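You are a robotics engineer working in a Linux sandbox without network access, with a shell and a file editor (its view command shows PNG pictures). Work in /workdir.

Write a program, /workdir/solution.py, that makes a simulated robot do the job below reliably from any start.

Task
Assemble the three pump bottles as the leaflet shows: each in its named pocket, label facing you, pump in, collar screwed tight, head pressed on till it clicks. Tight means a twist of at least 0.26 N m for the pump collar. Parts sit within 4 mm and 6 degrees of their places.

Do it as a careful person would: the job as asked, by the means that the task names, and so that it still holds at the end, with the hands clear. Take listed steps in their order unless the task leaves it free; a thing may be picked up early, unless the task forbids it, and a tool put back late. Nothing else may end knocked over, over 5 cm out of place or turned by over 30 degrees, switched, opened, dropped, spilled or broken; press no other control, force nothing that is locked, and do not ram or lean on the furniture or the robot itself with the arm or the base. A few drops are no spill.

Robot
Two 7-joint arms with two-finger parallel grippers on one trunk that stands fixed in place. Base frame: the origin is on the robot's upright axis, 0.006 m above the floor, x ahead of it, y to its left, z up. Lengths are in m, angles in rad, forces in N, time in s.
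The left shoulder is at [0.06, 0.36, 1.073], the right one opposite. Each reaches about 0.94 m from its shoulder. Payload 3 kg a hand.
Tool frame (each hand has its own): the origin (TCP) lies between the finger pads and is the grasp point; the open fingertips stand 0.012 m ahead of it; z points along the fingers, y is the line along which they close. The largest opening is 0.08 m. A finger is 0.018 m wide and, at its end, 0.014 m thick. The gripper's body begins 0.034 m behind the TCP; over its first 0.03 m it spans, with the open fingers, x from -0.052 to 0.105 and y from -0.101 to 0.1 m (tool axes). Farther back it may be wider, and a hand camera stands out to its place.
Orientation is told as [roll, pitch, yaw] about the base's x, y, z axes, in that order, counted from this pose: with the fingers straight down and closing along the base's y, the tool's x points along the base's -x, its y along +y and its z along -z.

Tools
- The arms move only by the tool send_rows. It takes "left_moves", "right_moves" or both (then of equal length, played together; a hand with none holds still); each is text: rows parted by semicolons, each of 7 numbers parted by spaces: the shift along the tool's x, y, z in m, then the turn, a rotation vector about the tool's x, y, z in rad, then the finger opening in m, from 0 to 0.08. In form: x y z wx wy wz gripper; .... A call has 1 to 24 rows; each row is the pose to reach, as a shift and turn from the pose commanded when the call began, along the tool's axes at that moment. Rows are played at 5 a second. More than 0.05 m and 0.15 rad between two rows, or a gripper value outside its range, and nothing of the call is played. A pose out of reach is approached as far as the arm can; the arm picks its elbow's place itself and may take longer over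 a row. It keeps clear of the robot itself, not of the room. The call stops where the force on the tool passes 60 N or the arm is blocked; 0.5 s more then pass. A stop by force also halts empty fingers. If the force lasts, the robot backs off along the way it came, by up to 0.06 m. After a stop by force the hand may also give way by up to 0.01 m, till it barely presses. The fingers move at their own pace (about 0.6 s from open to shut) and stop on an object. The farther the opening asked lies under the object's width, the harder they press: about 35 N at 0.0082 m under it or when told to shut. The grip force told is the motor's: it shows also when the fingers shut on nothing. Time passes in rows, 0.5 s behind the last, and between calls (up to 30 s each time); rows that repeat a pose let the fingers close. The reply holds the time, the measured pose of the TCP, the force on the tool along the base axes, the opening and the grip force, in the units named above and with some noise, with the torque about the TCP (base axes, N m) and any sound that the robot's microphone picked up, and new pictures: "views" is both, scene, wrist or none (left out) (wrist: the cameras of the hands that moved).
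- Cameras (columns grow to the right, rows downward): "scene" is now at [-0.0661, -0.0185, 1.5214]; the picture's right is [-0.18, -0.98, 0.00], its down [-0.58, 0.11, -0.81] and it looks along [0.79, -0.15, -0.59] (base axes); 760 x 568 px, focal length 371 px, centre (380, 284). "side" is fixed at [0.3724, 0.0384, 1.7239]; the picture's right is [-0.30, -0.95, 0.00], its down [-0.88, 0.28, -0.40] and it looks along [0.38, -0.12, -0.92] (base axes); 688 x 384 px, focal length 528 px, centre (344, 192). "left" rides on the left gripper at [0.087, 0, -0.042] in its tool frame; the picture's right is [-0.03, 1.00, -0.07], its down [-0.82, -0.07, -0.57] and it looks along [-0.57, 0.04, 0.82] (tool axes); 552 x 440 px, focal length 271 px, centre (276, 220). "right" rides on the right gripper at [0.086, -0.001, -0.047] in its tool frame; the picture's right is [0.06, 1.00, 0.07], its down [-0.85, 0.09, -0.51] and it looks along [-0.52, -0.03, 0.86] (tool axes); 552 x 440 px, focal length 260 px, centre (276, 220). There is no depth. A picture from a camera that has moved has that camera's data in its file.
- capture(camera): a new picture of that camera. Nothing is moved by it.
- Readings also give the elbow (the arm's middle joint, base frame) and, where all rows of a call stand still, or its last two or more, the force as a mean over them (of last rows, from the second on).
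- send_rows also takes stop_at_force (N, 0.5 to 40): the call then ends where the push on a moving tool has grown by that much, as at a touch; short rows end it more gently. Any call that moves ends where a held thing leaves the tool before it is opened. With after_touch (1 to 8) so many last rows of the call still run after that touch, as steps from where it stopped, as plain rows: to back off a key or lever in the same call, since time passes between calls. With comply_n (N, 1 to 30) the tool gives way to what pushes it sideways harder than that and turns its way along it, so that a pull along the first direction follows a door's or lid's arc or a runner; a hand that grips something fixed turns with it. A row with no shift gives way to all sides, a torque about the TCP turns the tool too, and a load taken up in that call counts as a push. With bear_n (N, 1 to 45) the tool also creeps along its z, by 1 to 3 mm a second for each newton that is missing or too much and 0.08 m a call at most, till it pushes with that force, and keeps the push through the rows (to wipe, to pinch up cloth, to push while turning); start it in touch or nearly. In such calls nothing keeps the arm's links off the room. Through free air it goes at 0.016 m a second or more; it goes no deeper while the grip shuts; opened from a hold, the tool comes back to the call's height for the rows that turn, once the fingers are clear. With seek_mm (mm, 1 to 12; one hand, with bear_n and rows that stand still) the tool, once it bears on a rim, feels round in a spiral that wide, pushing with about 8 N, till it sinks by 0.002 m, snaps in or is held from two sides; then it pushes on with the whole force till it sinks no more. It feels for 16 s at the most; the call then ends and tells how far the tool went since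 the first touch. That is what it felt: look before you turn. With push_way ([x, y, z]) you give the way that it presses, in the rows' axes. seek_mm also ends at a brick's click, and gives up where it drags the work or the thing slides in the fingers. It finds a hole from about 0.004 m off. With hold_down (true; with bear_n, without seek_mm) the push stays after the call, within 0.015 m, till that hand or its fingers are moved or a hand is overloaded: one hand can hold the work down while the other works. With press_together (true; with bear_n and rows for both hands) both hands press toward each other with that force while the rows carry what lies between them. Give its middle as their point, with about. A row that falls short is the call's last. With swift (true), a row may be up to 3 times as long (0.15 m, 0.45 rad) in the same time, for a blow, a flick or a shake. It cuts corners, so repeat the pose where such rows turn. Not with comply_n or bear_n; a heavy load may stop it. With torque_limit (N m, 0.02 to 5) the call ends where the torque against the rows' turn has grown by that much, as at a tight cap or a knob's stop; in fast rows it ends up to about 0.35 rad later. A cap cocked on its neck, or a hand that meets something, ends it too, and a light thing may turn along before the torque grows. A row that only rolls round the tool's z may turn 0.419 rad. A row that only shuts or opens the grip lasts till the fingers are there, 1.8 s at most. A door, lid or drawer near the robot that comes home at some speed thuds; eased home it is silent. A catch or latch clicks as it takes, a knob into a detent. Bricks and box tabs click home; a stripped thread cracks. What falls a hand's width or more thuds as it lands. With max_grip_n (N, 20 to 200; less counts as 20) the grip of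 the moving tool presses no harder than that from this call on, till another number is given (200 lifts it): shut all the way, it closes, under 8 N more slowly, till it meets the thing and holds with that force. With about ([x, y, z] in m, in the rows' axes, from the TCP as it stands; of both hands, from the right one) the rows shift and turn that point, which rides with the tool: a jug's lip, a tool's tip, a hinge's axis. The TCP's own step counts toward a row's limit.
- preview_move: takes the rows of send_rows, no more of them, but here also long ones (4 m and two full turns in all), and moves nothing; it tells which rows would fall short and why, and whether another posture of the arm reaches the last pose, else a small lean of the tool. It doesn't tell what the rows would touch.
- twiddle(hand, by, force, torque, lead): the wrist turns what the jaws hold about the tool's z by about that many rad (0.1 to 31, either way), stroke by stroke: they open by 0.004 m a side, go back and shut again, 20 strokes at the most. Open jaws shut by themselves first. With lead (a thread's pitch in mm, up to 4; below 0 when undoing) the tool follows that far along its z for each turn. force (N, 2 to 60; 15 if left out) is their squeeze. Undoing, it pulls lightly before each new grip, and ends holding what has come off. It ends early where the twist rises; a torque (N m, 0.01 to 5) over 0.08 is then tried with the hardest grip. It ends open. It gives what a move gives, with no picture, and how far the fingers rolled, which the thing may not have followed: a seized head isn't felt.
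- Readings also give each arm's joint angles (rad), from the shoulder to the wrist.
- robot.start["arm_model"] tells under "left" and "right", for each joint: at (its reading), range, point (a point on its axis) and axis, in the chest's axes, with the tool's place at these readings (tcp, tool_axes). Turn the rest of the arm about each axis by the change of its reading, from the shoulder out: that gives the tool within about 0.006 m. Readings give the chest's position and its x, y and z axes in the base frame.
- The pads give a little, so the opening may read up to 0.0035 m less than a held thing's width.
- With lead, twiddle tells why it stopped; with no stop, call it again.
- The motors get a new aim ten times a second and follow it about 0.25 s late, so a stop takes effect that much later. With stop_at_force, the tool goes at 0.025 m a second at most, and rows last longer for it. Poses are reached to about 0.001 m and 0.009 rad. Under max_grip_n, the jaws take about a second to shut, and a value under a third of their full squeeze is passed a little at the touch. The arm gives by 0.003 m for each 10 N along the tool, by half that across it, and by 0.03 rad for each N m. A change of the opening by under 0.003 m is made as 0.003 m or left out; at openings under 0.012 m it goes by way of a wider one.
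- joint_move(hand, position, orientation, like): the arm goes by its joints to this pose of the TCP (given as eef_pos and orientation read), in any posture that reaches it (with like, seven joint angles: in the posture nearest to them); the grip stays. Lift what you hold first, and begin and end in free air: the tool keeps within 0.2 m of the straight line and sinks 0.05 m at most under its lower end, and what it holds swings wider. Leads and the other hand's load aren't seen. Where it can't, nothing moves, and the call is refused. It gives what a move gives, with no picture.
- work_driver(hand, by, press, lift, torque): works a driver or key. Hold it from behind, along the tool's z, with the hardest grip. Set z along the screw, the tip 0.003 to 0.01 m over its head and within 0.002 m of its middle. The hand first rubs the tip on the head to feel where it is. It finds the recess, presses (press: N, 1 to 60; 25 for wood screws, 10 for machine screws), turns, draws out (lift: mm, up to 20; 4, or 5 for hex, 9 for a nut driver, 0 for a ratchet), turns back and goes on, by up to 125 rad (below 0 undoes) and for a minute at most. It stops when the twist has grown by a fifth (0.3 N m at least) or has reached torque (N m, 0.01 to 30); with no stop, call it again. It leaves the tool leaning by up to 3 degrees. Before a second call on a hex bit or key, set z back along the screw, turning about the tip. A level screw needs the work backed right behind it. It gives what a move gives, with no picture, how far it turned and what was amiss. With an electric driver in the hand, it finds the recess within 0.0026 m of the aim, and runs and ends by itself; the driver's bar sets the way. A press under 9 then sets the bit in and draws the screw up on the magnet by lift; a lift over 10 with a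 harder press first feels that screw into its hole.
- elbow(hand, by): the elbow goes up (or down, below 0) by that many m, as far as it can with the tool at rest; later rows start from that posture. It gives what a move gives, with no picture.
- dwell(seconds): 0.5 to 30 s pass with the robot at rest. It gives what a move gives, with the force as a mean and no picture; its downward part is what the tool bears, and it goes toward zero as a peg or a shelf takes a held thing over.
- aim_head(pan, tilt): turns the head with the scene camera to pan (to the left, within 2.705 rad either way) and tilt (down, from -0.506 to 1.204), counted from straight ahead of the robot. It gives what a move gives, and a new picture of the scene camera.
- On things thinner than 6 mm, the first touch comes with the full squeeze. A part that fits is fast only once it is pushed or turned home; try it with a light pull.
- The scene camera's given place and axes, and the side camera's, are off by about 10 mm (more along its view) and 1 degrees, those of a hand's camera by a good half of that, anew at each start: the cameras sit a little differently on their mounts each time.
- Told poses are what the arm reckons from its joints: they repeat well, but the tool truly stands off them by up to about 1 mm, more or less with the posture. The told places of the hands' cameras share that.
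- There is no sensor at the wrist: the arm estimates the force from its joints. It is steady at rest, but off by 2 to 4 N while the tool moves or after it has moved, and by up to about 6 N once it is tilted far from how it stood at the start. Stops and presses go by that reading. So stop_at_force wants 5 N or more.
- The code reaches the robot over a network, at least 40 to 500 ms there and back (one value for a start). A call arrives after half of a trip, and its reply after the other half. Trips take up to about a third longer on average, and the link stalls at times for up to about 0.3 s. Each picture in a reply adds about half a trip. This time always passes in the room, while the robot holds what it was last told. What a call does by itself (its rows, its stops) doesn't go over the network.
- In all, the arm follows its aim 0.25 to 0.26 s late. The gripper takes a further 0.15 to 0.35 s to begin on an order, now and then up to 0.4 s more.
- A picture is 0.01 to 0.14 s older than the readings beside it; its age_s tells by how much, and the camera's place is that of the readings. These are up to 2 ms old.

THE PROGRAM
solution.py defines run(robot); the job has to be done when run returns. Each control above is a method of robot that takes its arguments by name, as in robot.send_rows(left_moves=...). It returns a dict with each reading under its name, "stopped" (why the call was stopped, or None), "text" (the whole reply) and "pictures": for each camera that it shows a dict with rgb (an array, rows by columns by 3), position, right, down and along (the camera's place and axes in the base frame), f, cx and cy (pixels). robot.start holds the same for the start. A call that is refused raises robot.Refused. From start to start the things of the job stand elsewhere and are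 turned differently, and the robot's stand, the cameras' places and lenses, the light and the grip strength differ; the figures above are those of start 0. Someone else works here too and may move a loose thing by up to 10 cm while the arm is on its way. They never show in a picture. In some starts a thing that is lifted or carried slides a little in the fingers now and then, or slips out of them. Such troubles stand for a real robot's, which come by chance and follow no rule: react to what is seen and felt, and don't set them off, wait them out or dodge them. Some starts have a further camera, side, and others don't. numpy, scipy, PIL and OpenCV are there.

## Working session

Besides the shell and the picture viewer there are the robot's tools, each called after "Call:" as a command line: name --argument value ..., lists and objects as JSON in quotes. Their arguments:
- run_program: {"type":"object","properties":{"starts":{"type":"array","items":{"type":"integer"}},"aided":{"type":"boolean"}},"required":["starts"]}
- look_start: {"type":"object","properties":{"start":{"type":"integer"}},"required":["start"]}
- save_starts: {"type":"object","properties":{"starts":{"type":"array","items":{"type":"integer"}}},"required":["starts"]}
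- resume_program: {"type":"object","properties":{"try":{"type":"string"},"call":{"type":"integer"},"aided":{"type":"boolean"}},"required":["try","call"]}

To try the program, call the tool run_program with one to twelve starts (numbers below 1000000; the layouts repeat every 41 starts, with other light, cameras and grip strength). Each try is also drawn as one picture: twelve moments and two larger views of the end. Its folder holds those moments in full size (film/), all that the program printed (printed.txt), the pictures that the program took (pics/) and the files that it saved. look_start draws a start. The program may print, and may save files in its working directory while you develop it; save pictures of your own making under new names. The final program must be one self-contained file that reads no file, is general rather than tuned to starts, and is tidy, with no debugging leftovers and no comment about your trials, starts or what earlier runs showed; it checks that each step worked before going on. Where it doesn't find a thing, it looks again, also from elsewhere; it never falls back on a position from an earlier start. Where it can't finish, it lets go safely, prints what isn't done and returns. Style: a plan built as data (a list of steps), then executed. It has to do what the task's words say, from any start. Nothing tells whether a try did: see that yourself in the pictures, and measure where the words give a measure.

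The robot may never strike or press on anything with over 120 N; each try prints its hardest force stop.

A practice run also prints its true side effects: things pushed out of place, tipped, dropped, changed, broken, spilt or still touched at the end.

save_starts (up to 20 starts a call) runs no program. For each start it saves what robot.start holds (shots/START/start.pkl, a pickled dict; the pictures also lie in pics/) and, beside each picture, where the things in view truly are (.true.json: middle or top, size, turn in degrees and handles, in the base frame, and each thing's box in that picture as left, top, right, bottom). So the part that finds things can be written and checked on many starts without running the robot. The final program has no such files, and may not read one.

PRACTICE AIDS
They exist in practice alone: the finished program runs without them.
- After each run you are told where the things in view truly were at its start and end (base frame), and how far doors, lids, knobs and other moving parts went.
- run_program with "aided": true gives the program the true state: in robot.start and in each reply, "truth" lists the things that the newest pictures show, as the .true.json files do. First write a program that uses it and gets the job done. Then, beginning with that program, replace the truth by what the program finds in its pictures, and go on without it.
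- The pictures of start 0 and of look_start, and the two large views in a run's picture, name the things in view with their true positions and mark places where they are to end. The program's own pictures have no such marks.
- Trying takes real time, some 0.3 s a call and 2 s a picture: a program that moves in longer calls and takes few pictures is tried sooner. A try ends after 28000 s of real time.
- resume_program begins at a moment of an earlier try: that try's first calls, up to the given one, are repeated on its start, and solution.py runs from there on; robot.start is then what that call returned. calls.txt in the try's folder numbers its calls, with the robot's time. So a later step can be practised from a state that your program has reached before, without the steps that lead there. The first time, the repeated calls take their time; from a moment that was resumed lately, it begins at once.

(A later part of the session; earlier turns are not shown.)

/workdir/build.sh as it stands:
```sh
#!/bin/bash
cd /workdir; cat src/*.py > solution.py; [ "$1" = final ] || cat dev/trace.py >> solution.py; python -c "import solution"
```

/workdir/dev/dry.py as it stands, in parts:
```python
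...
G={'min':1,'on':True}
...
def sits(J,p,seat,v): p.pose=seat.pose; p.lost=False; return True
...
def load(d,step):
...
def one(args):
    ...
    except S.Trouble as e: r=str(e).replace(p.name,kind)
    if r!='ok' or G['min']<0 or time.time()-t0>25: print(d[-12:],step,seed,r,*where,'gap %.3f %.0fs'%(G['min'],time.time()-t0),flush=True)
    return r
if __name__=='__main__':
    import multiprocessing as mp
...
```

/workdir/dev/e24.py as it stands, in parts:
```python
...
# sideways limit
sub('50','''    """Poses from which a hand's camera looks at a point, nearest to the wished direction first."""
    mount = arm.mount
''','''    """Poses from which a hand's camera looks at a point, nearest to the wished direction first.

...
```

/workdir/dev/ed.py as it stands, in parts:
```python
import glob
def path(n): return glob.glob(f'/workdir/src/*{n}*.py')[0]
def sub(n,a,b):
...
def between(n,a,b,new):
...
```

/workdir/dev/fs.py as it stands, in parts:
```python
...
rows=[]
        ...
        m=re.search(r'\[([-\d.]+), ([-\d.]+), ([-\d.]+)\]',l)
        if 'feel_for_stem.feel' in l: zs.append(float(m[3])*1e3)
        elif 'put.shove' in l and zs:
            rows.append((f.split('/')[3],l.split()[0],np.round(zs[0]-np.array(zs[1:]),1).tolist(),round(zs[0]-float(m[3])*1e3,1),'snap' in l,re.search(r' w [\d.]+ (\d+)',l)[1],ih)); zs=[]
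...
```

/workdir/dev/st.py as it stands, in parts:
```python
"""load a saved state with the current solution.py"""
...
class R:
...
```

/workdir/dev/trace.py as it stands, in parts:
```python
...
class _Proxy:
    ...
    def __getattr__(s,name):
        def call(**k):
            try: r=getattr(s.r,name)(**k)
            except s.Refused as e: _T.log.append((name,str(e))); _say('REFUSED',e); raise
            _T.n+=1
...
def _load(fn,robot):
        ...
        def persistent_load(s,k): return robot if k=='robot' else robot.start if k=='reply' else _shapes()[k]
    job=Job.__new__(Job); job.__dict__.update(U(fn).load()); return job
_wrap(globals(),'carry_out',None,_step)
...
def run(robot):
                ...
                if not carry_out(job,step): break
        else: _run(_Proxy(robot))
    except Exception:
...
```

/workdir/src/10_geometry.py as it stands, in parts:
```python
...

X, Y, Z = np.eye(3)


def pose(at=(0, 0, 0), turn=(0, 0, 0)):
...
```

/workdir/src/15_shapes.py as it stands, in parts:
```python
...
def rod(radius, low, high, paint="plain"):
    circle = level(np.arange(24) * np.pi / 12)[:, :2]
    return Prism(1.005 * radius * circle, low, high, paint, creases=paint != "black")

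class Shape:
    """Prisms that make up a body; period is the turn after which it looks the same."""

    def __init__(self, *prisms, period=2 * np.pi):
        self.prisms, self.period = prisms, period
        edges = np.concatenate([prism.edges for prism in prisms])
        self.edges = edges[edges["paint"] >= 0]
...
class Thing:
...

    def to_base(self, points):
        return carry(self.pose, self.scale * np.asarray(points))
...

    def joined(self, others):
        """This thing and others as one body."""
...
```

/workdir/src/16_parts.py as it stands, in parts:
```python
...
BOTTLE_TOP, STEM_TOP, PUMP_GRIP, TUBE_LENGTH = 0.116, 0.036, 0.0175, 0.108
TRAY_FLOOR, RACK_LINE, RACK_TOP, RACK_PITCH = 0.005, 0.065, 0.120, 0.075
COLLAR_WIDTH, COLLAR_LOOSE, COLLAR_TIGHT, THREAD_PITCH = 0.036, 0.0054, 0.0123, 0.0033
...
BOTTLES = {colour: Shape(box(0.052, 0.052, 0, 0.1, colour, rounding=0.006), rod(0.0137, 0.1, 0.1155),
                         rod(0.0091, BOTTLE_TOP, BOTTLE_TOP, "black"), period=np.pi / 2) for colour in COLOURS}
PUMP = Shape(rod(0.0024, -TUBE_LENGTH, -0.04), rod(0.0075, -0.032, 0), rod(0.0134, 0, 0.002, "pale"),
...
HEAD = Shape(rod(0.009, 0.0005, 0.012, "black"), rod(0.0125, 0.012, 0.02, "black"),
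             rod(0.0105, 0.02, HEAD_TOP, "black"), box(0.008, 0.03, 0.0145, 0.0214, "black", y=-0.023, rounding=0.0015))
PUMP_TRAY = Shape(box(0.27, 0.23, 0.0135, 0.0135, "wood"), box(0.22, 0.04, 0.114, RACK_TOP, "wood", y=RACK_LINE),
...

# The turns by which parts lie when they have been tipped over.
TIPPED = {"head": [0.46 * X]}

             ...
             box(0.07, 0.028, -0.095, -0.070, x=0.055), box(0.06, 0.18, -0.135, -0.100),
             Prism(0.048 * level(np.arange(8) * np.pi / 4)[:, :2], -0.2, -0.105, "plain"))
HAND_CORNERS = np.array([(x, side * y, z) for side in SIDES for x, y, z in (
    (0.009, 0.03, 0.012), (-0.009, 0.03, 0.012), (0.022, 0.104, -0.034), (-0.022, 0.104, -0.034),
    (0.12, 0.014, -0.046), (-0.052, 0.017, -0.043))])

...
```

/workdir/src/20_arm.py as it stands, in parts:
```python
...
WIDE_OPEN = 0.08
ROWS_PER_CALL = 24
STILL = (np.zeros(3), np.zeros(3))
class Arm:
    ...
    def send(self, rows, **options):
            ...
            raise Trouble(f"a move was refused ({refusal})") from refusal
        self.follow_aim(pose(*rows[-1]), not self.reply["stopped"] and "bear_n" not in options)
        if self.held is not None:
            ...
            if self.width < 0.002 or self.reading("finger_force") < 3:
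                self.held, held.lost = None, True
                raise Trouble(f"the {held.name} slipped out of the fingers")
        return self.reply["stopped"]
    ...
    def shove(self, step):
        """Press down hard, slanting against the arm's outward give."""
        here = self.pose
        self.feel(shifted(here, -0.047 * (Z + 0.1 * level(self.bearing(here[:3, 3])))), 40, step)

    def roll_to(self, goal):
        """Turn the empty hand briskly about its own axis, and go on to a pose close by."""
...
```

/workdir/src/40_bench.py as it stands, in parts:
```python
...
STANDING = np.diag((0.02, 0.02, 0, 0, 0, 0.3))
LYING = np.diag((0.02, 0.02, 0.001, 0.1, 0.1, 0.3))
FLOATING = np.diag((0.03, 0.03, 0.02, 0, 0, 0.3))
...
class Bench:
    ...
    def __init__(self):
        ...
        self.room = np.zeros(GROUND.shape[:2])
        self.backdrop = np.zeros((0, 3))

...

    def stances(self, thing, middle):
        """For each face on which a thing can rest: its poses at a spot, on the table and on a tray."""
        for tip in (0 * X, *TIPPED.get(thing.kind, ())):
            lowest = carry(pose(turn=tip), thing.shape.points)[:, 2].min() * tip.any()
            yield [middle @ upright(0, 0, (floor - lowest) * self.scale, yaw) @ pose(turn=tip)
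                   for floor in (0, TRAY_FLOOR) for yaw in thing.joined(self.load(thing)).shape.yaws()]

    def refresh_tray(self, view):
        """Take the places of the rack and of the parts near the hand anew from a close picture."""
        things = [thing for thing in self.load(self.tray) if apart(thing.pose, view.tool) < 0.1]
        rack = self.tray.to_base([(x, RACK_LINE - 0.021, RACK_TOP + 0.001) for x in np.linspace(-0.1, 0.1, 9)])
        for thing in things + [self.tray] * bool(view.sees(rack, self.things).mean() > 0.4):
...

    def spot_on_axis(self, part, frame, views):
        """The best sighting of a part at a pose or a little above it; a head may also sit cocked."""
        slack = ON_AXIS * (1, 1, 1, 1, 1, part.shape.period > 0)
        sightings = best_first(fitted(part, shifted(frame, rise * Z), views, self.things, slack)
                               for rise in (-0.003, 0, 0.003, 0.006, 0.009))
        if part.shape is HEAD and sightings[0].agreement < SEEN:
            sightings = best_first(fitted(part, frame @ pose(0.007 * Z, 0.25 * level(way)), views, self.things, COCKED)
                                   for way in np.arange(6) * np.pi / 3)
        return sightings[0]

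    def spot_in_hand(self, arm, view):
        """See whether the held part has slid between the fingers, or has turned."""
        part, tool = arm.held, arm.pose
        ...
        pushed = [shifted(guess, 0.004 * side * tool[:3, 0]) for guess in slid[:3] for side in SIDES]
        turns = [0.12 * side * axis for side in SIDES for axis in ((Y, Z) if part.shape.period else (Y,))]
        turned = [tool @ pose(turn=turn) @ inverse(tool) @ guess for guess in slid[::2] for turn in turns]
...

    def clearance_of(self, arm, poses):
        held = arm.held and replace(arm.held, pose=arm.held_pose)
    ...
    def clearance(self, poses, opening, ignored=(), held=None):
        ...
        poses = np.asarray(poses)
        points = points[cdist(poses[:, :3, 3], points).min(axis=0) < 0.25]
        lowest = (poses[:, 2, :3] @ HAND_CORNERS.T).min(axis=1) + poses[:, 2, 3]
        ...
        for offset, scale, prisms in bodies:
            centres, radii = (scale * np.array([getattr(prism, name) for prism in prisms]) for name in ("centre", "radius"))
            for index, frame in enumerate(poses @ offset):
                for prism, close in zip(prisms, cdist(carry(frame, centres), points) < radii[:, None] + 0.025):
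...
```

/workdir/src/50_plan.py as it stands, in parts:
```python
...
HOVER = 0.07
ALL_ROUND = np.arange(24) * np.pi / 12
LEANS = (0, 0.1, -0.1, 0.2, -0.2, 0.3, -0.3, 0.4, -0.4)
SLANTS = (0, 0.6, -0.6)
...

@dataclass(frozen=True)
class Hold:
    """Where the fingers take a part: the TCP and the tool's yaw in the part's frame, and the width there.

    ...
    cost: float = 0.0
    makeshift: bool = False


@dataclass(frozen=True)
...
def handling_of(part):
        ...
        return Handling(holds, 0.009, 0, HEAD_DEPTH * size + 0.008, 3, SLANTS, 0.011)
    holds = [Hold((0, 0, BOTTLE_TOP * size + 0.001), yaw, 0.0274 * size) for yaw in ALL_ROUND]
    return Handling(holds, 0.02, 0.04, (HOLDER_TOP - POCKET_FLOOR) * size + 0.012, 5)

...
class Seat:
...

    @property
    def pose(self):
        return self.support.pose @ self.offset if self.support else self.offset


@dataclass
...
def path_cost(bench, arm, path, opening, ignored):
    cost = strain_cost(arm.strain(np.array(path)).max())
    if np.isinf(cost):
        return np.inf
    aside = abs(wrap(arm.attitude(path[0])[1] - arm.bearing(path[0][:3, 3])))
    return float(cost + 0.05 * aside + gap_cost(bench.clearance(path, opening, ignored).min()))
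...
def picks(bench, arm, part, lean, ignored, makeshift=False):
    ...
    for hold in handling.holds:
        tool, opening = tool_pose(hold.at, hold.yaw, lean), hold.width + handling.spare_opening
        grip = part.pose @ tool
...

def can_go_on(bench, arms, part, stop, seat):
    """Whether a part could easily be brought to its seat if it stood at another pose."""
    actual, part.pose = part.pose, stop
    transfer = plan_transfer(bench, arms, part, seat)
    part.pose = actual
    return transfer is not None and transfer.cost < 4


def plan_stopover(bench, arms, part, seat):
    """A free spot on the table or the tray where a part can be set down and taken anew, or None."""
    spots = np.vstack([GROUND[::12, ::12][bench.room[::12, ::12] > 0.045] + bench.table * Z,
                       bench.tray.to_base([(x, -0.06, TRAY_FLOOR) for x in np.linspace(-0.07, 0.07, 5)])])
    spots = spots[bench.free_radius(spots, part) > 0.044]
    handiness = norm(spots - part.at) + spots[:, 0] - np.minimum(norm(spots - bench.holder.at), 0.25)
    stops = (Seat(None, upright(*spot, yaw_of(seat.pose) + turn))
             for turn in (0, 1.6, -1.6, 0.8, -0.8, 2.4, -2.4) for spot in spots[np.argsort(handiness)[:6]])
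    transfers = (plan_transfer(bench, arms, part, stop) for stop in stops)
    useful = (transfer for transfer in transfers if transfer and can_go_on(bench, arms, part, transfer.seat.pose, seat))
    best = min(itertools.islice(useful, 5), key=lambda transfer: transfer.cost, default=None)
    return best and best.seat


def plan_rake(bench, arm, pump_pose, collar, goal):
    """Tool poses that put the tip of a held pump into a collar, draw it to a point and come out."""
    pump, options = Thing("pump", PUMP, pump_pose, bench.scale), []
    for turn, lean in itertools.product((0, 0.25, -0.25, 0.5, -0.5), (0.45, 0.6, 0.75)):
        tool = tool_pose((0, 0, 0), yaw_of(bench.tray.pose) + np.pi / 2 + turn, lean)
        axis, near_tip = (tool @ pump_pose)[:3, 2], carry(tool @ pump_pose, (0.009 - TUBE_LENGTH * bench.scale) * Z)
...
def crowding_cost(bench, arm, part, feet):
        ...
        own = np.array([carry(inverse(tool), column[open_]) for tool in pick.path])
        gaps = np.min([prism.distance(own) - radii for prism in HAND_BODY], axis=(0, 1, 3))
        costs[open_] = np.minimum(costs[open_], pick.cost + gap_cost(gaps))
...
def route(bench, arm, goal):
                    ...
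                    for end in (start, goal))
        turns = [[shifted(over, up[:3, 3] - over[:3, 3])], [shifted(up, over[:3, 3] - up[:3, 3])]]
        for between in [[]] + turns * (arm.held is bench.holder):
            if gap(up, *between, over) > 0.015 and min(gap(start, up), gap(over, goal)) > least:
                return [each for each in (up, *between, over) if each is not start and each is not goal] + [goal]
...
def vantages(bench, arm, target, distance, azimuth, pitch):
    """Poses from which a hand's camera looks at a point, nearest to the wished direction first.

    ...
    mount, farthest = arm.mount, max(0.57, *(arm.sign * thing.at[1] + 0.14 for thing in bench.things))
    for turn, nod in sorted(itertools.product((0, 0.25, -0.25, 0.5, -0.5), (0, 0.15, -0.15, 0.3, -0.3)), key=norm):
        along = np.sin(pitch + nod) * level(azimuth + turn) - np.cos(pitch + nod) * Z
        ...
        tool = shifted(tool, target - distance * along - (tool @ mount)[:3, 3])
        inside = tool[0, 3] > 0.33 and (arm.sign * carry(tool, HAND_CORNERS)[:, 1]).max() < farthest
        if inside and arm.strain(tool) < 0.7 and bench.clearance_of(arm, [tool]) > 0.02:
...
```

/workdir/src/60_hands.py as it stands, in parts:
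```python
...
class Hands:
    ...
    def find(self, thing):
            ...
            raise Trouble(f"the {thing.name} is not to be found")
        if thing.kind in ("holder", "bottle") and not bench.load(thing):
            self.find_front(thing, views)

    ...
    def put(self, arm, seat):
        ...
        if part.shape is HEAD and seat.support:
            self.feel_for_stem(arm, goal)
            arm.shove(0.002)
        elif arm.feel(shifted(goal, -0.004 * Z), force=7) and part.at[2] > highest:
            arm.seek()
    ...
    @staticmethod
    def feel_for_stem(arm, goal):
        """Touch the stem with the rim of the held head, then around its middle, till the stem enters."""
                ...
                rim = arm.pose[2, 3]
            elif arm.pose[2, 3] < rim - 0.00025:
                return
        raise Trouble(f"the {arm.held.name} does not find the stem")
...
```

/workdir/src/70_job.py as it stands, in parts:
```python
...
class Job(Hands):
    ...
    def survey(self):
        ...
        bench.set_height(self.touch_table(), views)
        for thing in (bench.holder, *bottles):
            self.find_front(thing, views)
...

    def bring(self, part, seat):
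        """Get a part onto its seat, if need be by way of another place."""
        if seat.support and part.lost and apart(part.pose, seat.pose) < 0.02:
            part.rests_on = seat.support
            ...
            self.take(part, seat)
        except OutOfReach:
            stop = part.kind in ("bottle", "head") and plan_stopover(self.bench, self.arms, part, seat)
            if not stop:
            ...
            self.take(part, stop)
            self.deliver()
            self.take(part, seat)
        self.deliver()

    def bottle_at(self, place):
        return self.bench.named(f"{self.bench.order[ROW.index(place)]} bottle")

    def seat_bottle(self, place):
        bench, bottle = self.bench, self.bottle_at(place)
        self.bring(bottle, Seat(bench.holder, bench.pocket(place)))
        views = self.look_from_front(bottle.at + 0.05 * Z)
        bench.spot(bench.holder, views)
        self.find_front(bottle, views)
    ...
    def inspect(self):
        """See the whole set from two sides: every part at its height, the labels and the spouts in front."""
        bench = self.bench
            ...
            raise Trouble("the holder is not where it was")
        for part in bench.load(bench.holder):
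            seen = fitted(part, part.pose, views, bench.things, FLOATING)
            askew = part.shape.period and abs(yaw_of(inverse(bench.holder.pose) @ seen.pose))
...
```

```bash
cd /workdir/dev && python - <<'E'
from ed import *
sub('16_','TRAY_FLOOR, RACK_LINE, RACK_TOP, RACK_PITCH = 0.005, 0.065, 0.120, 0.075','TRAY_FLOOR, RACK_LINE, RACK_TOP = 0.005, 0.065, 0.120')
sub('16_','TIPPED = {"head": [0.46 * X]}','TIPPED = {"bottle": [np.pi / 2 * X], "head": [0.46 * X]}')
sub('16_','''             Prism(0.048 * level(np.arange(8) * np.pi / 4)[:, :2], -0.2, -0.105, "plain"))''','''             *(Prism(radius * level(np.arange(8) * np.pi / 4)[:, :2], low, high, "plain")
               for radius, low, high in ((0.048, -0.18, -0.105), (0.06, -0.27, -0.18))))''')
sub('16_','''(0.12, 0.014, -0.046), (-0.052, 0.017, -0.043))])''','''(0.12, 0.014, -0.046), (-0.052, 0.017, -0.043), (0.055, 0.04, -0.27), (-0.055, 0.04, -0.27))])''')
sub('15_','''    def to_base(self''','''    @property
    def lying(self):
        return tilt_of(self.pose) > 0.7

    def to_base(self''')
# arm: where a slip happened
sub('20_','''        self.follow_aim(pose(*rows[-1]), not''','''        path = np.array([self.aim @ pose(*row) for row in (STILL, *rows)])
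        self.follow_aim(pose(*rows[-1]), not''')
sub('20_','''                self.held, held.lost = None, True
''','''                reached = norm(path[:, :3, 3] - self.pose[:3, 3]).argmin()
                held.pose = path[max(reached - ROWS_TO_NOTICE_SLIP, 0)] @ self.held_pose
                self.held, held.lost = None, True
''')
sub('20_','ROWS_PER_CALL = 24','ROWS_PER_CALL, ROWS_TO_NOTICE_SLIP = 24, 4')
sub('20_','''        """Press down hard, slanting against the arm's outward give."""''','''        """Press down hard, slanting against the arm's outward give; tells whether a click was heard."""''')
sub('20_','''level(self.bearing(here[:3, 3])))), 40, step)
''','''level(self.bearing(here[:3, 3])))), 40, step)
        return "snap" in str(self.reply.get("heard"))
''')
# bench
sub('40_','LYING = np.diag((0.02, 0.02, 0.001, 0.1, 0.1, 0.3))','LYING = np.diag((0.02, 0.02, 0.005, 0.2, 0.2, 0.3))')
between('40_','    def stances(self','    def refresh_tray','''    def stances(self, thing, middle):
        """For each face on which a thing can rest: its poses at a spot, on the table or on something low."""
        shape = thing.joined(self.load(thing)).shape
        yield [middle @ upright(0, 0, floor * self.scale, yaw) for floor in (0, TRAY_FLOOR) for yaw in shape.yaws()]
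        for tip in TIPPED.get(thing.kind, ()):
            lying = Shape(*(prism.moved(pose(turn=tip)) for prism in shape.prisms))
            foot = self.scale * np.append(lying.points[:, :2].mean(axis=0), lying.points[:, 2].min())
            yield [middle @ upright(0, 0, floor, yaw) @ pose(-foot, tip)
                   for floor in (TRAY_FLOOR, 3 * lying.grain) for yaw in ALL_ROUND]

''')
sub('50_','ALL_ROUND = np.arange(24) * np.pi / 12\n','')
sub('10_','X, Y, Z = np.eye(3)\n','X, Y, Z = np.eye(3)\nALL_ROUND = np.arange(24) * np.pi / 12\n')
sub('15_','''    circle = level(np.arange(24) * np.pi / 12)[:, :2]
    return Prism(1.005 * radius * circle, low''','''    return Prism(1.005 * radius * level(ALL_ROUND)[:, :2], low''')
between('40_','    def spot_on_axis','    def spot_in_hand','''    def spot_on_axis(self, part, frame, views):
        """The best sighting of a part at a pose or a little above it; a head may also be turned or cocked."""
        slack = ON_AXIS * (1, 1, 1, 1, 1, part.shape.period > 0)
        turns = (0, 0.2, -0.2, 0.4, -0.4, 0.6, -0.6) if part.shape is HEAD else (0,)
        sightings = [fitted(part, frame @ upright(0, 0, rise, turn), views, self.things, slack)
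                     for rise in (-0.003, 0, 0.003, 0.006, 0.009) for turn in turns]
        if part.shape is HEAD and best_first(sightings)[0].agreement < SEEN:
            sightings += [fitted(part, frame @ pose(0.007 * Z, 0.25 * level(way)), views, self.things, COCKED)
                          for way in ALL_ROUND[::4]]
        return best_first(sightings)[0]

''')
sub('40_','''        turns = [0.12 * side * axis for side in SIDES for axis in ((Y, Z) if part.shape.period else (Y,))]''','''        turns = [angle * axis for angle in (0.12, -0.12, 0.26, -0.26) for axis in (Y, Z)[:1 + (part.shape.period > 0)]]''')
sub('40_','''    def clearance_of(self''','''    def within_span(self, tool):
        """Whether a hand stays over the span of the work, beside which a wall may stand."""
        return all((side * carry(tool, HAND_CORNERS)[:, 1]).max()
                   < max(0.57, *(side * thing.at[1] + 0.14 for thing in self.things)) for side in SIDES)

    def clearance_of(self''')
sub('40_','.min(axis=0) < 0.25]','.min(axis=0) < 0.29]')
sub('40_','''            centres, radii = (scale * np.array([getattr(prism, name) for prism in prisms]) for name in ("centre", "radius"))
''','''            centres = scale * np.array([prism.centre for prism in prisms])
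            radii = scale * np.array([prism.radius for prism in prisms])
''')
# plan
between('50_','''    """Poses from which a hand's camera looks''','''    for turn, nod in''','''    """Poses from which a hand's camera looks at a point, nearest to the wished direction first."""
    mount = arm.mount
''')
sub('50_','''tool[0, 3] > 0.33 and (arm.sign * carry(tool, HAND_CORNERS)[:, 1]).max() < farthest''','''tool[0, 3] > 0.33 and bench.within_span(tool)''')
sub('50_','''    if np.isinf(cost):
        return np.inf
    aside''','''    if np.isinf(cost) or not bench.within_span(path[0]):
        return np.inf
    aside''')
sub('50_','''the TCP and the tool's yaw in the part's frame, and the width there.''','''the TCP, yaw and lean of the tool in the part's frame, and the width there.''')
sub('50_','''    makeshift: bool = False
''','''    makeshift: bool = False
    lean: float = 0.0
''')
sub('50_','''    holds = [Hold((0, 0, BOTTLE_TOP * size + 0.001), yaw, 0.0274 * size) for yaw in ALL_ROUND]
    return Handling(holds, 0.02, 0.04, (HOLDER_TOP - POCKET_FLOOR) * size + 0.012, 5)''','''    entry = (HOLDER_TOP - POCKET_FLOOR) * size + 0.012
    if part.lying:
        holds = [Hold(size * (0.088 * Z - 0.012 * np.sign(lean) * level(yaw)), yaw, 0.052 * size, 0, True, lean)
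                 for yaw in ALL_ROUND[::6] for lean in (0.8, -1.15)]
        return Handling(holds, 0.02, HOVER, entry, 2)
    holds = [Hold((0, 0, BOTTLE_TOP * size + 0.001), yaw, 0.0274 * size) for yaw in ALL_ROUND]
    return Handling(holds, 0.02, 0.04, entry, 5)''')
sub('50_','tool_pose(hold.at, hold.yaw, lean)','tool_pose(hold.at, hold.yaw, hold.lean + lean)')
sub('50_','(0, 1.6, -1.6, 0.8, -0.8, 2.4, -2.4) for spot','(0, 1.6, -1.6, 3.1, 0.8, -0.8, 2.4, -2.4) for spot')
# hands
sub('60_','''and not bench.load(thing):
            self.find_front''','''and not bench.load(thing) and not thing.lying:
            self.find_front''')
sub('60_','''            self.feel_for_stem(arm, goal)
            arm.shove(0.002)
''','''            self.push_onto_stem(arm, goal)
''')
sub('60_','def feel_for_stem(arm','def push_onto_stem(arm')
sub('60_','''            elif arm.pose[2, 3] < rim - 0.00025:
''','''            elif arm.pose[2, 3] < rim - 0.00025 and any(arm.shove(step) or arm.pose[2, 3] < rim - 0.004
                                                        for step in (0.002, 0.003)):
''')
# job
between('70_','''    def bring(self, part, seat):''','''        if seat.support and part.lost''','''    def bring(self, part, seat, stopovers=2):
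        """Get a part onto its seat, if need be by way of other places."""
''')
between('70_','''        except OutOfReach:
            stop = ''','''    def bottle_at''','''            self.deliver()
        except OutOfReach:
            stop = stopovers and part.kind in TIPPED and plan_stopover(self.bench, self.arms, part, seat)
            if not stop:
                raise
            was_lying = part.lying
            self.take(part, stop)
            self.deliver()
            part.lost = was_lying
            self.bring(part, seat, stopovers - 1)

''')
between('70_','''        for part in bench.load(bench.holder):
            seen = fitted''','''@dataclass(frozen=True)
class Step''','''        for place in ROW:
            head, seat = self.chosen["head", place], self.seat_for("head", place)
            if self.sits(head, seat, views) and abs(yaw_of(inverse(seat.pose) @ head.pose)) > 0.07:
                self.aim_spout(place)
                raise Trouble("a spout had to be turned")
        for part in bench.load(bench.holder):
            seen = fitted(part, part.pose, views, bench.things, FLOATING)
            if part.shape is not PUMP and (seen.agreement < SEEN or norm(seen.at - part.at) > 0.004):
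                raise Trouble(f"the {part.name} does not sit as it should")


''')
sub('70_','every part at its height, the labels and the spouts in front.','the spouts in front, and every part in its place.')
E
sed -i 's/feel_for_stem/push_onto_stem/' dry.py; sed -i "s/'feel_for_stem.feel' in l/'_stem.feel' in l/; s/'put.shove' in l/('put.shove' in l or 'stem.shove' in l)/" fs.py
python - <<'E'
s=open('/workdir/dev/trace.py').read()
s=s.replace('''        def call(**k):
            try:''','''        def call(**k):
            if globals().get('_DROP') and name=='send_rows': _drop(k)
            try:''')
s=s.replace('''_KEY={''','''_dropped=set()
def _drop(k):
    arm=next((a for a in _T.job.arms if a.held and a.side+'_moves' in k),None)
    f=_sys._getframe(); names=[]
    while f: names.append(f.f_code.co_name); f=f.f_back
    if not arm or arm.held.kind not in _DROP or arm.held.name in _dropped or 'present' not in names: return
    _dropped.add(arm.held.name); rows=[r.split() for r in k[arm.side+'_moves'].split(';')]
    at=np.random.default_rng(int(_T.clock*10)).integers(len(rows)); rows=(rows+[list(rows[-1]) for _ in range(9)])[:min(at+9,24)]
    for r in rows[at:at+3]: r[6]='%.4f'%min(.08,arm.width+.012)
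    for i in range(at+7,len(rows)): rows[i]=rows[at+6]
    k[arm.side+'_moves']='; '.join(' '.join(r) for r in rows); _say('DROP',arm.held.name,at,len(rows))
_KEY={''')
s=s.replace('''        else: _run(_Proxy(robot))''','''        else:
            if globals().get('_TO'): del PLAN[_TO:]
            _run(_Proxy(robot))''')
open('/workdir/dev/trace.py','w').write(s)
E
cd .. && ./build.sh && cd dev && cat > dryb.py <<'E'
"""dry runs with a lying bottle"""
from dry import *
S.Hands.find=lambda J,t:setattr(t,'lost',False)
def oneb(args):
    d,step,seed=args; rng=np.random.default_rng(seed)
    try: J=load(d,step)
    except Exception as e: return
    B=J.bench; place=S.PLAN[step].arguments[0]; p=J.bottle_at(place); old=p.at.copy(); seat=S.Seat(B.holder,B.pocket(place))
    others=np.vstack([t.to_base(t.shape.points) for t in B.things if t is not p]); others=others[others[:,2]<B.table+.03]
    while 1:
        c=old+rng.uniform()*(seat.pose[:3,3]-old)+rng.normal(size=3)*.03; yaw=rng.uniform(-3.14,3.14)
        p.pose=S.upright(*c[:2],B.table+.003+.026*B.scale,yaw+np.pi/2)@S.pose(.05*S.Y,np.pi/2*S.X)
        P=p.to_base(p.shape.points)
        if S.norm((others[:,None]-P[::3])[...,:2]).min()>.012: break
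    G['min']=1; t0=time.time()
    try: J.bring(p,seat); r='ok'
    except S.Trouble as e: r=str(e).replace(p.name,'bottle')
    if r!='ok' or G['min']<0 or time.time()-t0>25: print(d[-12:],step,seed,r,c[:2].round(2),'neck toward',round(np.degrees(yaw)),p.lying,sum(1 for l in S.LEANS for a in J.arms for _ in S.picks(B,a,p,l,(p,),True)),'gap %.3f %.0fs'%(G['min'],time.time()-t0),flush=True)
    return r
if __name__=='__main__':
    import multiprocessing as mp
    jobs=[(d,step) for d in sorted(glob.glob('/workdir/runs/03[12]*')) for step in (2,3,4) for k in range(int(sys.argv[2]))]
    with mp.Pool() as P: print(collections.Counter(P.map(oneb,[(*j,int(sys.argv[1])+i) for i,j in enumerate(jobs)],1)))
E
export OMP_NUM_THREADS=1 OPENBLAS_NUM_THREADS=1; timeout 570 python dryb.py 0 2
```

```text
031_start226 2 7 no hand can bring the bottle to its place [0.76 0.22] neck toward -50 True 0 gap 1.000 1s
031_start227 2 13 no hand can bring the bottle to its place [0.66 0.28] neck toward 19 True 0 gap 1.000 2s
031_start227 3 15 no hand can bring the bottle to its place [0.72 0.24] neck toward 95 True 2 gap 1.000 2s
031_start228 2 18 no hand can bring the bottle to its place [0.87 0.38] neck toward 50 True 0 gap 1.000 1s
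031_start228 2 19 no hand can bring the bottle to its place [0.87 0.39] neck toward 100 True 0 gap 1.000 1s
031_start228 3 20 no hand can bring the bottle to its place [0.79 0.3 ] neck toward -33 True 0 gap 1.000 1s
031_start229 3 26 no hand can bring the bottle to its place [0.54 0.43] neck toward 113 True 0 gap 1.000 1s
031_start229 2 25 no hand can bring the bottle to its place [0.72 0.44] neck toward -179 True 0 gap 1.000 3s
031_start229 3 27 there is no clear way for the left hand [0.55 0.35] neck toward -175 True 16 gap 1.000 1s
031_start229 4 28 there is no clear way for the left hand [0.6  0.41] neck toward 166 True 10 gap 1.000 1s
031_start230 2 30 no hand can bring the bottle to its place [0.74 0.41] neck toward -72 True 0 gap 1.000 2s
031_start230 3 33 no hand can bring the bottle to its place [0.84 0.35] neck toward -173 True 0 gap 1.000 2s
032_start226 2 36 no hand can bring the bottle to its place [0.71 0.26] neck toward 25 True 0 gap 1.000 1s
032_start226 2 37 no hand can bring the bottle to its place [0.72 0.21] neck toward -69 True 0 gap 1.000 2s
032_start231 2 43 no hand can bring the bottle to its place [0.79 0.37] neck toward -57 True 0 gap 1.000 1s
032_start231 3 44 no hand can bring the bottle to its place [0.67 0.31] neck toward -122 True 11 gap 1.000 4s
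032_start232 3 51 no hand can bring the bottle to its place [0.62 0.56] neck toward -3 True 1 gap 1.000 2s
032_start233 2 55 no hand can bring the bottle to its place [0.78 0.26] neck toward -151 True 0 gap 1.000 3s
032_start233 3 56 no hand can bring the bottle to its place [0.72 0.46] neck toward -86 True 0 gap 1.000 2s
032_start233 3 57 no hand can bring the bottle to its place [0.66 0.27] neck toward -38 True 0 gap 1.000 2s
032_start234 4 64 there is no clear way for the left hand [0.62 0.44] neck toward -168 True 8 gap 1.000 2s
032_start235 2 67 no hand can bring the bottle to its place [0.7  0.34] neck toward 35 True 0 gap 1.000 2s
Counter({'ok': 48, 'no hand can bring the bottle to its place': 19, 'there is no clear way for the left hand': 3, None: 2})
```

```bash
cd /workdir/dev && cat > q3.py <<'E'
from dryb import *
import q2x
B0=S.Job.bring
def bring(J,p,seat,*a):
    try: return B0(J,p,seat,*a)
    except S.OutOfReach:
        B=J.bench
        for a in J.arms:
          o=[]
          for lean in (.4,.6,.8,1,1.2,1.4,1.57,1.9,-1.1,-1.3,-1.57,-1.9):
            T=max((p.pose@S.tool_pose(p.scale*(.088*S.Z-.012*np.sign(lean)*S.level(y)),y,lean) for y in S.ALL_ROUND[::6]),key=lambda T:-T[2,2])
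            path=np.array(S.rising(T,.07)); s=a.strain(path).max(); g=B.clearance(path,.072,(p,)).min()
            o.append('%s:%s%s%s'%(lean,'S'*int(s>.95),'G'*int(g<0),'W'*(not B.within_span(T))))
          print('    ',a.side[0],*o)
        raise
S.Job.bring=bring
for n,st,seed in (('031_start226',2,7),('031_start227',2,13),('031_start227',3,15),('031_start228',2,18),('031_start228',3,20),('031_start229',3,26),('031_start229',2,25),('031_start229',3,27),('031_start230',2,30),('031_start230',3,33),('032_start226',2,37),('032_start231',3,44),('032_start233',3,56),('032_start233',3,57),('032_start235',2,67)): oneb(('/workdir/runs/'+n,st,seed))
E
sed '$d' q2.py > q2x.py; python q3.py
```

```text
     l 0.4:S 0.6:S 0.8:S 1:S 1.2:S 1.4: 1.57: 1.9: -1.1:S -1.3:S -1.57:S -1.9:S
     r 0.4:S 0.6:S 0.8:S 1:S 1.2:S 1.4:S 1.57:S 1.9:S -1.1:S -1.3:S -1.57:S -1.9:S
031_start226 2 7 no hand can bring the bottle to its place [0.76 0.22] neck toward -50 True 0 gap 1.000 1s
     l 0.4:SG 0.6:SG 0.8:G 1:G 1.2:G 1.4:G 1.57:G 1.9:G -1.1:G -1.3:G -1.57:G -1.9:G
     r 0.4:SG 0.6:SG 0.8:SG 1:SG 1.2:SG 1.4:SG 1.57:SG 1.9:SG -1.1:SG -1.3:SG -1.57:SG -1.9:SG
031_start227 2 13 no hand can bring the bottle to its place [0.66 0.28] neck toward 19 True 0 gap 1.000 2s
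     l 0.4:G 0.6:G 0.8:G 1:G 1.2: 1.4: 1.57: 1.9:S -1.1:G -1.3:G -1.57:G -1.9:
     r 0.4:SG 0.6:SG 0.8:SG 1:SG 1.2:S 1.4:S 1.57:S 1.9:S -1.1:SG -1.3:SG -1.57:SG -1.9:S
031_start227 3 15 no hand can bring the bottle to its place [0.72 0.24] neck toward 95 True 2 gap 1.000 2s
     l 0.4:SW 0.6:SW 0.8:S 1:SG 1.2:SG 1.4:SG 1.57:SG 1.9:SG -1.1:SG -1.3:SG -1.57:SG -1.9:SG
     r 0.4:SW 0.6:SW 0.8:S 1:SG 1.2:SG 1.4:SG 1.57:SG 1.9:SG -1.1:SG -1.3:SG -1.57:SG -1.9:SG
031_start228 2 18 no hand can bring the bottle to its place [0.87 0.38] neck toward 50 True 0 gap 1.000 1s
     l 0.4:SG 0.6:SG 0.8:SG 1:S 1.2:S 1.4:S 1.57: 1.9: -1.1:S -1.3:S -1.57:S -1.9:S
     r 0.4:SG 0.6:SG 0.8:SG 1:S 1.2:S 1.4:S 1.57:S 1.9:S -1.1:S -1.3:S -1.57:S -1.9:S
031_start228 3 20 no hand can bring the bottle to its place [0.79 0.3 ] neck toward -33 True 0 gap 1.000 1s
     l 0.4:W 0.6:W 0.8:W 1:W 1.2:GW 1.4:G 1.57:G 1.9:SG -1.1:GW -1.3:G -1.57:G -1.9:G
     r 0.4:SW 0.6:SW 0.8:SW 1:SW 1.2:SGW 1.4:SG 1.57:SG 1.9:SG -1.1:SGW -1.3:SG -1.57:SG -1.9:SG
031_start229 3 26 no hand can bring the bottle to its place [0.54 0.43] neck toward 113 True 0 gap 1.000 1s
     l 0.4:G 0.6:G 0.8:SG 1:SG 1.2:G 1.4:G 1.57: 1.9: -1.1:SG -1.3:G -1.57:G -1.9:G
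     r 0.4:SG 0.6:SG 0.8:SG 1:SG 1.2:SG 1.4:SG 1.57:S 1.9:S -1.1:SG -1.3:SG -1.57:SG -1.9:SG
031_start229 2 25 no hand can bring the bottle to its place [0.72 0.44] neck toward -179 True 0 gap 1.000 3s
approach None from [0.5338 0.0825 0.9691] (array([ 0.0142, -0.1383,  0.    ]), np.float64(0.11686077571897924)) to [0.5213 0.3489 0.8536] (array([ 0.068 , -0.7678,  0.    ]), np.float64(-3.0532260581700195)) 0.0 0.6753969845057819 0.05 0.05
0.88 ['0.050 0.00', '0.050 1.35', '0.050 0.79']
0.96 ['0.050 0.00', '0.050 1.59', '0.050 1.46']
1.04 ['0.050 0.00', '0.050 1.19', '0.050 1.60']
1.12 ['0.050 0.00', '0.050 0.63', '0.050 1.61']
031_start229 3 27 there is no clear way for the left hand [0.55 0.35] neck toward -175 True 16 gap 1.000 1s
     l 0.4:SG 0.6:G 0.8:G 1:G 1.2:G 1.4:G 1.57:G 1.9:G -1.1:SG -1.3:SG -1.57:SG -1.9:G
     r 0.4:SG 0.6:SG 0.8:SG 1:SG 1.2:SG 1.4:SG 1.57:SG 1.9:SG -1.1:SG -1.3:SG -1.57:SG -1.9:SG
031_start230 2 30 no hand can bring the bottle to its place [0.74 0.41] neck toward -72 True 0 gap 1.000 2s
     l 0.4:G 0.6:SG 0.8:SG 1:G 1.2:G 1.4:G 1.57:G 1.9:S -1.1:G -1.3:G -1.57:G -1.9:S
     r 0.4:SG 0.6:SG 0.8:SG 1:SG 1.2:SG 1.4:SG 1.57:SG 1.9:S -1.1:SG -1.3:SG -1.57:SG -1.9:S
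031_start230 3 33 no hand can bring the bottle to its place [0.84 0.35] neck toward -173 True 0 gap 1.000 2s
     l 0.4:SG 0.6:SG 0.8:SG 1:G 1.2:G 1.4:G 1.57:G 1.9:G -1.1:SG -1.3:SG -1.57:SG -1.9:SG
     r 0.4:SG 0.6:SG 0.8:SG 1:SG 1.2:SG 1.4:SG 1.57:SG 1.9:SG -1.1:SG -1.3:SG -1.57:SG -1.9:SG
032_start226 2 37 no hand can bring the bottle to its place [0.72 0.21] neck toward -69 True 0 gap 1.000 2s
     l 0.4:G 0.6:G 0.8: 1: 1.2: 1.4: 1.57: 1.9: -1.1:S -1.3: -1.57: -1.9:
     r 0.4:G 0.6:SG 0.8:S 1:S 1.2:S 1.4:S 1.57:S 1.9:S -1.1: -1.3:S -1.57:S -1.9:S
032_start231 3 44 no hand can bring the bottle to its place [0.67 0.31] neck toward -122 True 11 gap 1.000 4s
     l 0.4:G 0.6:G 0.8:G 1:G 1.2:G 1.4: 1.57: 1.9: -1.1:SG -1.3:G -1.57:G -1.9:
     r 0.4:SG 0.6:SG 0.8:SG 1:SG 1.2:SG 1.4:S 1.57:S 1.9:S -1.1:SG -1.3:SG -1.57:SG -1.9:S
032_start233 3 56 no hand can bring the bottle to its place [0.72 0.46] neck toward -86 True 0 gap 1.000 2s
     l 0.4:SG 0.6:SG 0.8:G 1:G 1.2:G 1.4:G 1.57:G 1.9:G -1.1:SG -1.3:SG -1.57:SG -1.9:SG
     r 0.4:SG 0.6:SG 0.8:SG 1:SG 1.2:SG 1.4:SG 1.57:SG 1.9:SG -1.1:SG -1.3:SG -1.57:SG -1.9:SG
032_start233 3 57 no hand can bring the bottle to its place [0.66 0.27] neck toward -38 True 0 gap 1.000 2s
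     l 0.4:SG 0.6:SG 0.8:SG 1:G 1.2:G 1.4:G 1.57:G 1.9:G -1.1:G -1.3:G -1.57:G -1.9:G
     r 0.4:SG 0.6:SG 0.8:SG 1:SG 1.2:SG 1.4:SG 1.57:SG 1.9:SG -1.1:SG -1.3:SG -1.57:SG -1.9:SG
032_start235 2 67 no hand can bring the bottle to its place [0.7  0.34] neck toward 35 True 0 gap 1.000 2s
```

```bash
cd /workdir/dev && python - <<'E'
from ed import *
sub('50_','for lean in (0.8, -1.15)]','for lean in (0.8, -1.15, 1.6, -1.8)]')
between('50_','def can_go_on','def plan_rake','''def can_go_on(bench, arms, part, stop, seat):
    """Whether a part could easily be brought from another pose to its seat or, if it lay there, be stood up."""
    actual, part.pose = part.pose, stop
    seats = [Seat(None, upright(*part.at[:2], bench.table, yaw)) for yaw in ALL_ROUND[::3]] if part.lying else [seat]
    easy = any(getattr(plan_transfer(bench, arms, part, each), "cost", np.inf) < 4 for each in seats)
    part.pose = actual
    return easy


def plan_stopover(bench, arms, part, seat):
    """A free spot on the table or on a tray where a part can be set down and taken anew, or None."""
    spots = np.vstack([GROUND[::12, ::12][bench.room[::12, ::12] > 0.045] + bench.table * Z, bench.bottle_spots,
                       bench.tray.to_base([(x, -0.06, TRAY_FLOOR) for x in np.linspace(-0.07, 0.07, 5)])])
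    handiness = norm(spots - part.at) + spots[:, 0] - np.minimum(norm(spots - bench.holder.at), 0.25)
    spots = spots[np.argsort(handiness)]
    for stance, radius in [(pose(), 0.044), (part.tipped(), 0.075)][:1 + part.lying]:
        free = spots[bench.free_radius(spots, part) > radius][:10]
        transfers = (plan_transfer(bench, arms, part, Seat(None, upright(*spot, yaw_of(seat.pose) + turn) @ stance))
                     for turn in (0, 1.6, -1.6, 3.1, 0.8, -0.8, 2.4, -2.4) for spot in free)
        useful = (each for each in transfers if each and can_go_on(bench, arms, part, each.seat.pose, seat))
        best = min(itertools.islice(useful, 5), key=lambda transfer: transfer.cost, default=None)
        if best:
            return best.seat
    return None


''')
between('50_','''        turns = [[shifted(over''','''            if gap(up, *between''','''        detours = [[], [tool_pose(end[:3, 3], arm.attitude(end)[1]) for end in (up, over)]]
        if arm.held is bench.holder:
            detours += [[shifted(over, up[:3, 3] - over[:3, 3])], [shifted(up, over[:3, 3] - up[:3, 3])]]
        for between in detours:
''')
# tipping belongs to the shape
between('16_','# The turns by which','HAND_BODY','')
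sub('15_','''    """Prisms that make up a body; period is the turn after which it looks the same."""

    def __init__(self, *prisms, period=2 * np.pi):
        self.prisms, self.period = prisms, period
''','''    """Prisms that make up a body; it looks the same after a turn by period, and falls forward by tip."""

    def __init__(self, *prisms, period=2 * np.pi, tip=0.0):
        self.prisms, self.period, self.tip = prisms, period, tip
''')
sub('15_','''    def joined(self''','''    def tipped(self):
        """The pose in which the thing lies over the origin when it has fallen forward."""
        points = self.scale * carry(pose(turn=self.shape.tip * X), self.shape.points)
        return pose(-np.append(points[:, :2].mean(axis=0), points[:, 2].min()), self.shape.tip * X)

    def joined(self''')
sub('16_','''"black"), period=np.pi / 2) for colour in COLOURS}''','''"black"), period=np.pi / 2, tip=np.pi / 2)
           for colour in COLOURS}''')
sub('16_','''"black", y=-0.023, rounding=0.0015))''','''"black", y=-0.023, rounding=0.0015),
             tip=0.46)''')
between('40_','''        for tip in TIPPED''','''    def refresh_tray''','''        if shape.tip:
            yield [middle @ upright(0, 0, floor, yaw) @ thing.tipped()
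                   for floor in (0.003, 2 * shape.grain) for yaw in np.arange(0, 2 * np.pi, 0.18)]

''')
sub('40_','''        self.backdrop = np.zeros((0, 3))''','''        self.backdrop = self.bottle_spots = np.zeros((0, 3))''')
sub('70_','part.kind in TIPPED','part.shape.tip')
sub('70_','''        for thing in (bench.holder, *bottles):''','''        bench.bottle_spots = np.array([bottle.at for bottle in bottles])
        for thing in (bench.holder, *bottles):''')
E
cd .. && ./build.sh && cd dev; export OMP_NUM_THREADS=1 OPENBLAS_NUM_THREADS=1; timeout 570 python dryb.py 0 2
```

```text
multiprocessing.pool.RemoteTraceback: 
"""
Traceback (most recent call last):
  File "/workdir/solution.py", line 1612, in bring
    self.take(part, seat)
    ~~~~~~~~~^^^^^^^^^^^^
  File "/workdir/solution.py", line 1409, in take
    transfer = self.approach(part, seat, arms or self.arms)
  File "/workdir/solution.py", line 1394, in approach
    raise OutOfReach(f"no hand can bring the {part.name} to its place")
solution.OutOfReach: no hand can bring the blue bottle to its place

During handling of the above exception, another exception occurred:

Traceback (most recent call last):
  File "/workdir/dev/dryb.py", line 16, in oneb
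    try: J.bring(p,seat); r='ok'
         ~~~~~~~^^^^^^^^
  File "/workdir/solution.py", line 1615, in bring
    stop = stopovers and part.shape.tip and plan_stopover(self.bench, self.arms, part, seat)
                                            ~~~~~~~~~~~~~^^^^^^^^^^^^^^^^^^^^^^^^^^^^^^^^^^^
  File "/workdir/solution.py", line 1180, in plan_stopover
    spots = np.vstack([GROUND[::12, ::12][bench.room[::12, ::12] > 0.045] + bench.table * Z, bench.bottle_spots,
                                                                                             ^^^^^^^^^^^^^^^^^^
AttributeError: 'Bench' object has no attribute 'bottle_spots'
"""

The above exception was the direct cause of the following exception:

Traceback (most recent call last):
  File "/workdir/dev/dryb.py", line 23, in <module>
    with mp.Pool() as P: print(collections.Counter(P.map(oneb,[(*j,int(sys.argv[1])+i) for i,j in enumerate(jobs)],1)))
                                                   ~~~~~^^^^^^^^^^^^^^^^^^^^^^^^^^^^^^^^^^^^^^^^^^^^^^^^^^^^^^^^^^^^^
AttributeError: 'Bench' object has no attribute 'bottle_spots'
```

```bash
cd /workdir/dev && python - <<'E'
s=open('trace.py').read()
s=s.replace("job.__dict__.update(U(fn).load()); return job","job.__dict__.update(U(fn).load()); job.bench.__dict__.setdefault('bottle_spots',np.array([t.at for t in job.bench.things if t.kind=='bottle' and not t.rests_on]).reshape(-1,3)); return job")
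open('trace.py','w').write(s)
E
cd .. && ./build.sh && cd dev; export OMP_NUM_THREADS=1 OPENBLAS_NUM_THREADS=1; timeout 570 python dryb.py 0 2 2>&1 | tail -20
```

```text
031_start227 2 13 no hand can bring the bottle to its place [0.66 0.28] neck toward 19 True 0 gap 1.000 11s
031_start228 2 18 no hand can bring the bottle to its place [0.87 0.38] neck toward 50 True 0 gap 1.000 7s
031_start228 2 19 no hand can bring the bottle to its place [0.87 0.39] neck toward 100 True 0 gap 1.000 10s
031_start229 3 26 no hand can bring the bottle to its place [0.54 0.43] neck toward 113 True 0 gap 1.000 12s
031_start229 4 28 there is no clear way for the left hand [0.6  0.41] neck toward 166 True 19 gap 1.000 2s
031_start230 2 30 no hand can bring the bottle to its place [0.74 0.41] neck toward -72 True 0 gap 1.000 13s
032_start226 2 36 there is no clear way for the left hand [0.71 0.26] neck toward 25 True 27 gap 0.037 5s
032_start226 2 37 no hand can bring the bottle to its place [0.72 0.21] neck toward -69 True 0 gap 1.000 17s
032_start231 3 44 there is no clear way for the left hand [0.67 0.31] neck toward -122 True 38 gap 0.050 6s
032_start231 3 45 there is no clear way for the left hand [0.61 0.29] neck toward -117 True 43 gap 0.050 6s
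032_start233 2 55 no hand can bring the bottle to its place [0.78 0.26] neck toward -151 True 0 gap 1.000 14s
032_start233 3 57 no hand can bring the bottle to its place [0.66 0.27] neck toward -38 True 0 gap 1.000 17s
032_start235 3 68 there is no clear way for the left hand [0.67 0.31] neck toward 171 True 23 gap 1.000 3s
032_start235 2 67 no hand can bring the bottle to its place [0.7  0.34] neck toward 35 True 0 gap 1.000 10s
Counter({'ok': 56, 'no hand can bring the bottle to its place': 9, 'there is no clear way for the left hand': 5, None: 2})
```

```bash
cd /workdir/dev && cat > q3.py <<'E'
from dryb import *
import q2x
for n,st,seed in (('031_start229',4,28),('032_start226',2,36),('032_start231',3,44),('032_start231',3,45),('032_start235',3,68)): oneb(('/workdir/runs/'+n,st,seed))
E
python q3.py | sed 's/np.float64//g; s/array//g; s/\(\.[0-9][0-9][0-9]\)[0-9]*/\1/g'
```

```text
approach None from [0.524 0.159 0.969] (([ 0.012, -0.139,  0.    ]), (0.123)) to [0.566 0.418 0.853] (([-0.204, -0.846,  0.    ]), (-3.378)) 0.0 0.073 0.05 0.05
0.88 ['0.050 0.00', '0.050 1.80', '0.050 0.16']
0.96 ['0.050 0.00', '0.050 1.77', '0.050 0.58']
1.04 ['0.050 0.00', '0.050 1.67', '0.050 0.69']
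1.12 ['0.050 0.00', '0.050 1.87', '0.050 1.35']
031_start229 4 28 there is no clear way for the left hand [0.6  0.41] neck toward 166 True 19 gap 1.000 2s
present blue bottle from [0.745 0.274 0.851 ] (([-0.030,  0.064 ,  0.    ]), (-2.698)) to [0.735 0.248 0.868] (([-0.063, -1.498,  0.    ]), (-3.183)) 0.0 0.0 0.029 0.048
0.88 ['0.038 0.00', '0.044 1.65', '0.049 0.00']
0.96 ['0.041 0.00', '0.050 1.51', '0.048 0.00']
1.04 ['0.041 0.00', '0.050 1.53', '0.048 0.00']
1.12 ['0.042 0.00', '0.050 1.50', '0.048 0.00']
032_start226 2 36 there is no clear way for the left hand [0.71 0.26] neck toward 25 True 27 gap 0.037 4s
present green bottle from [0.647 0.272  0.853] (([-0.110,  0.067,  0.    ]), (1.020)) to [0.655 0.331 0.879] (([ 0.028, -1.699,  0.    ]), (-3.125)) 0.0 0.0 0.05 0.018
0.88 ['0.050 0.00', '0.019 1.83', '0.019 0.00']
0.96 ['0.050 0.00', '0.050 1.80', '0.019 0.00']
1.04 ['0.050 0.00', '0.050 1.76', '0.019 0.00']
1.12 ['0.050 0.00', '0.050 1.69', '0.019 0.00']
032_start231 3 44 there is no clear way for the left hand [0.67 0.31] neck toward -122 True 38 gap 0.050 6s
present green bottle from [0.592 0.252 0.853] (([-0.115 ,  0.058,  0.    ]), (1.097)) to [0.655 0.331 0.879] (([ 0.028, -1.699,  0.    ]), (-3.125)) 0.0 0.0 0.05 0.018
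0.88 ['0.050 0.00', '0.019 1.83', '0.019 0.00']
0.96 ['0.050 0.00', '0.050 1.75', '0.019 0.00']
1.04 ['0.050 0.00', '0.050 1.69', '0.019 0.00']
1.12 ['0.050 0.02', '0.050 1.65', '0.019 0.00']
032_start231 3 45 there is no clear way for the left hand [0.61 0.29] neck toward -117 True 43 gap 0.050 6s
approach None from [0.511 0.055 0.969] (([ 0.005, -0.213 ,  0.    ]), (0.005)) to [0.639 0.310 0.840] (([-0.148, -0.959,  0.    ]), (-3.295)) 0.0 0.221 0.05 0.05
0.88 ['0.050 0.00', '0.050 1.67', '0.050 0.35']
0.96 ['0.050 0.00', '0.050 1.77', '0.050 0.72']
1.04 ['0.050 0.00', '0.050 1.80', '0.050 1.59']
1.12 ['0.050 0.00', '0.050 1.33', '0.050 1.77']
032_start235 3 68 there is no clear way for the left hand [0.67 0.31] neck toward 171 True 23 gap 1.000 3s
```

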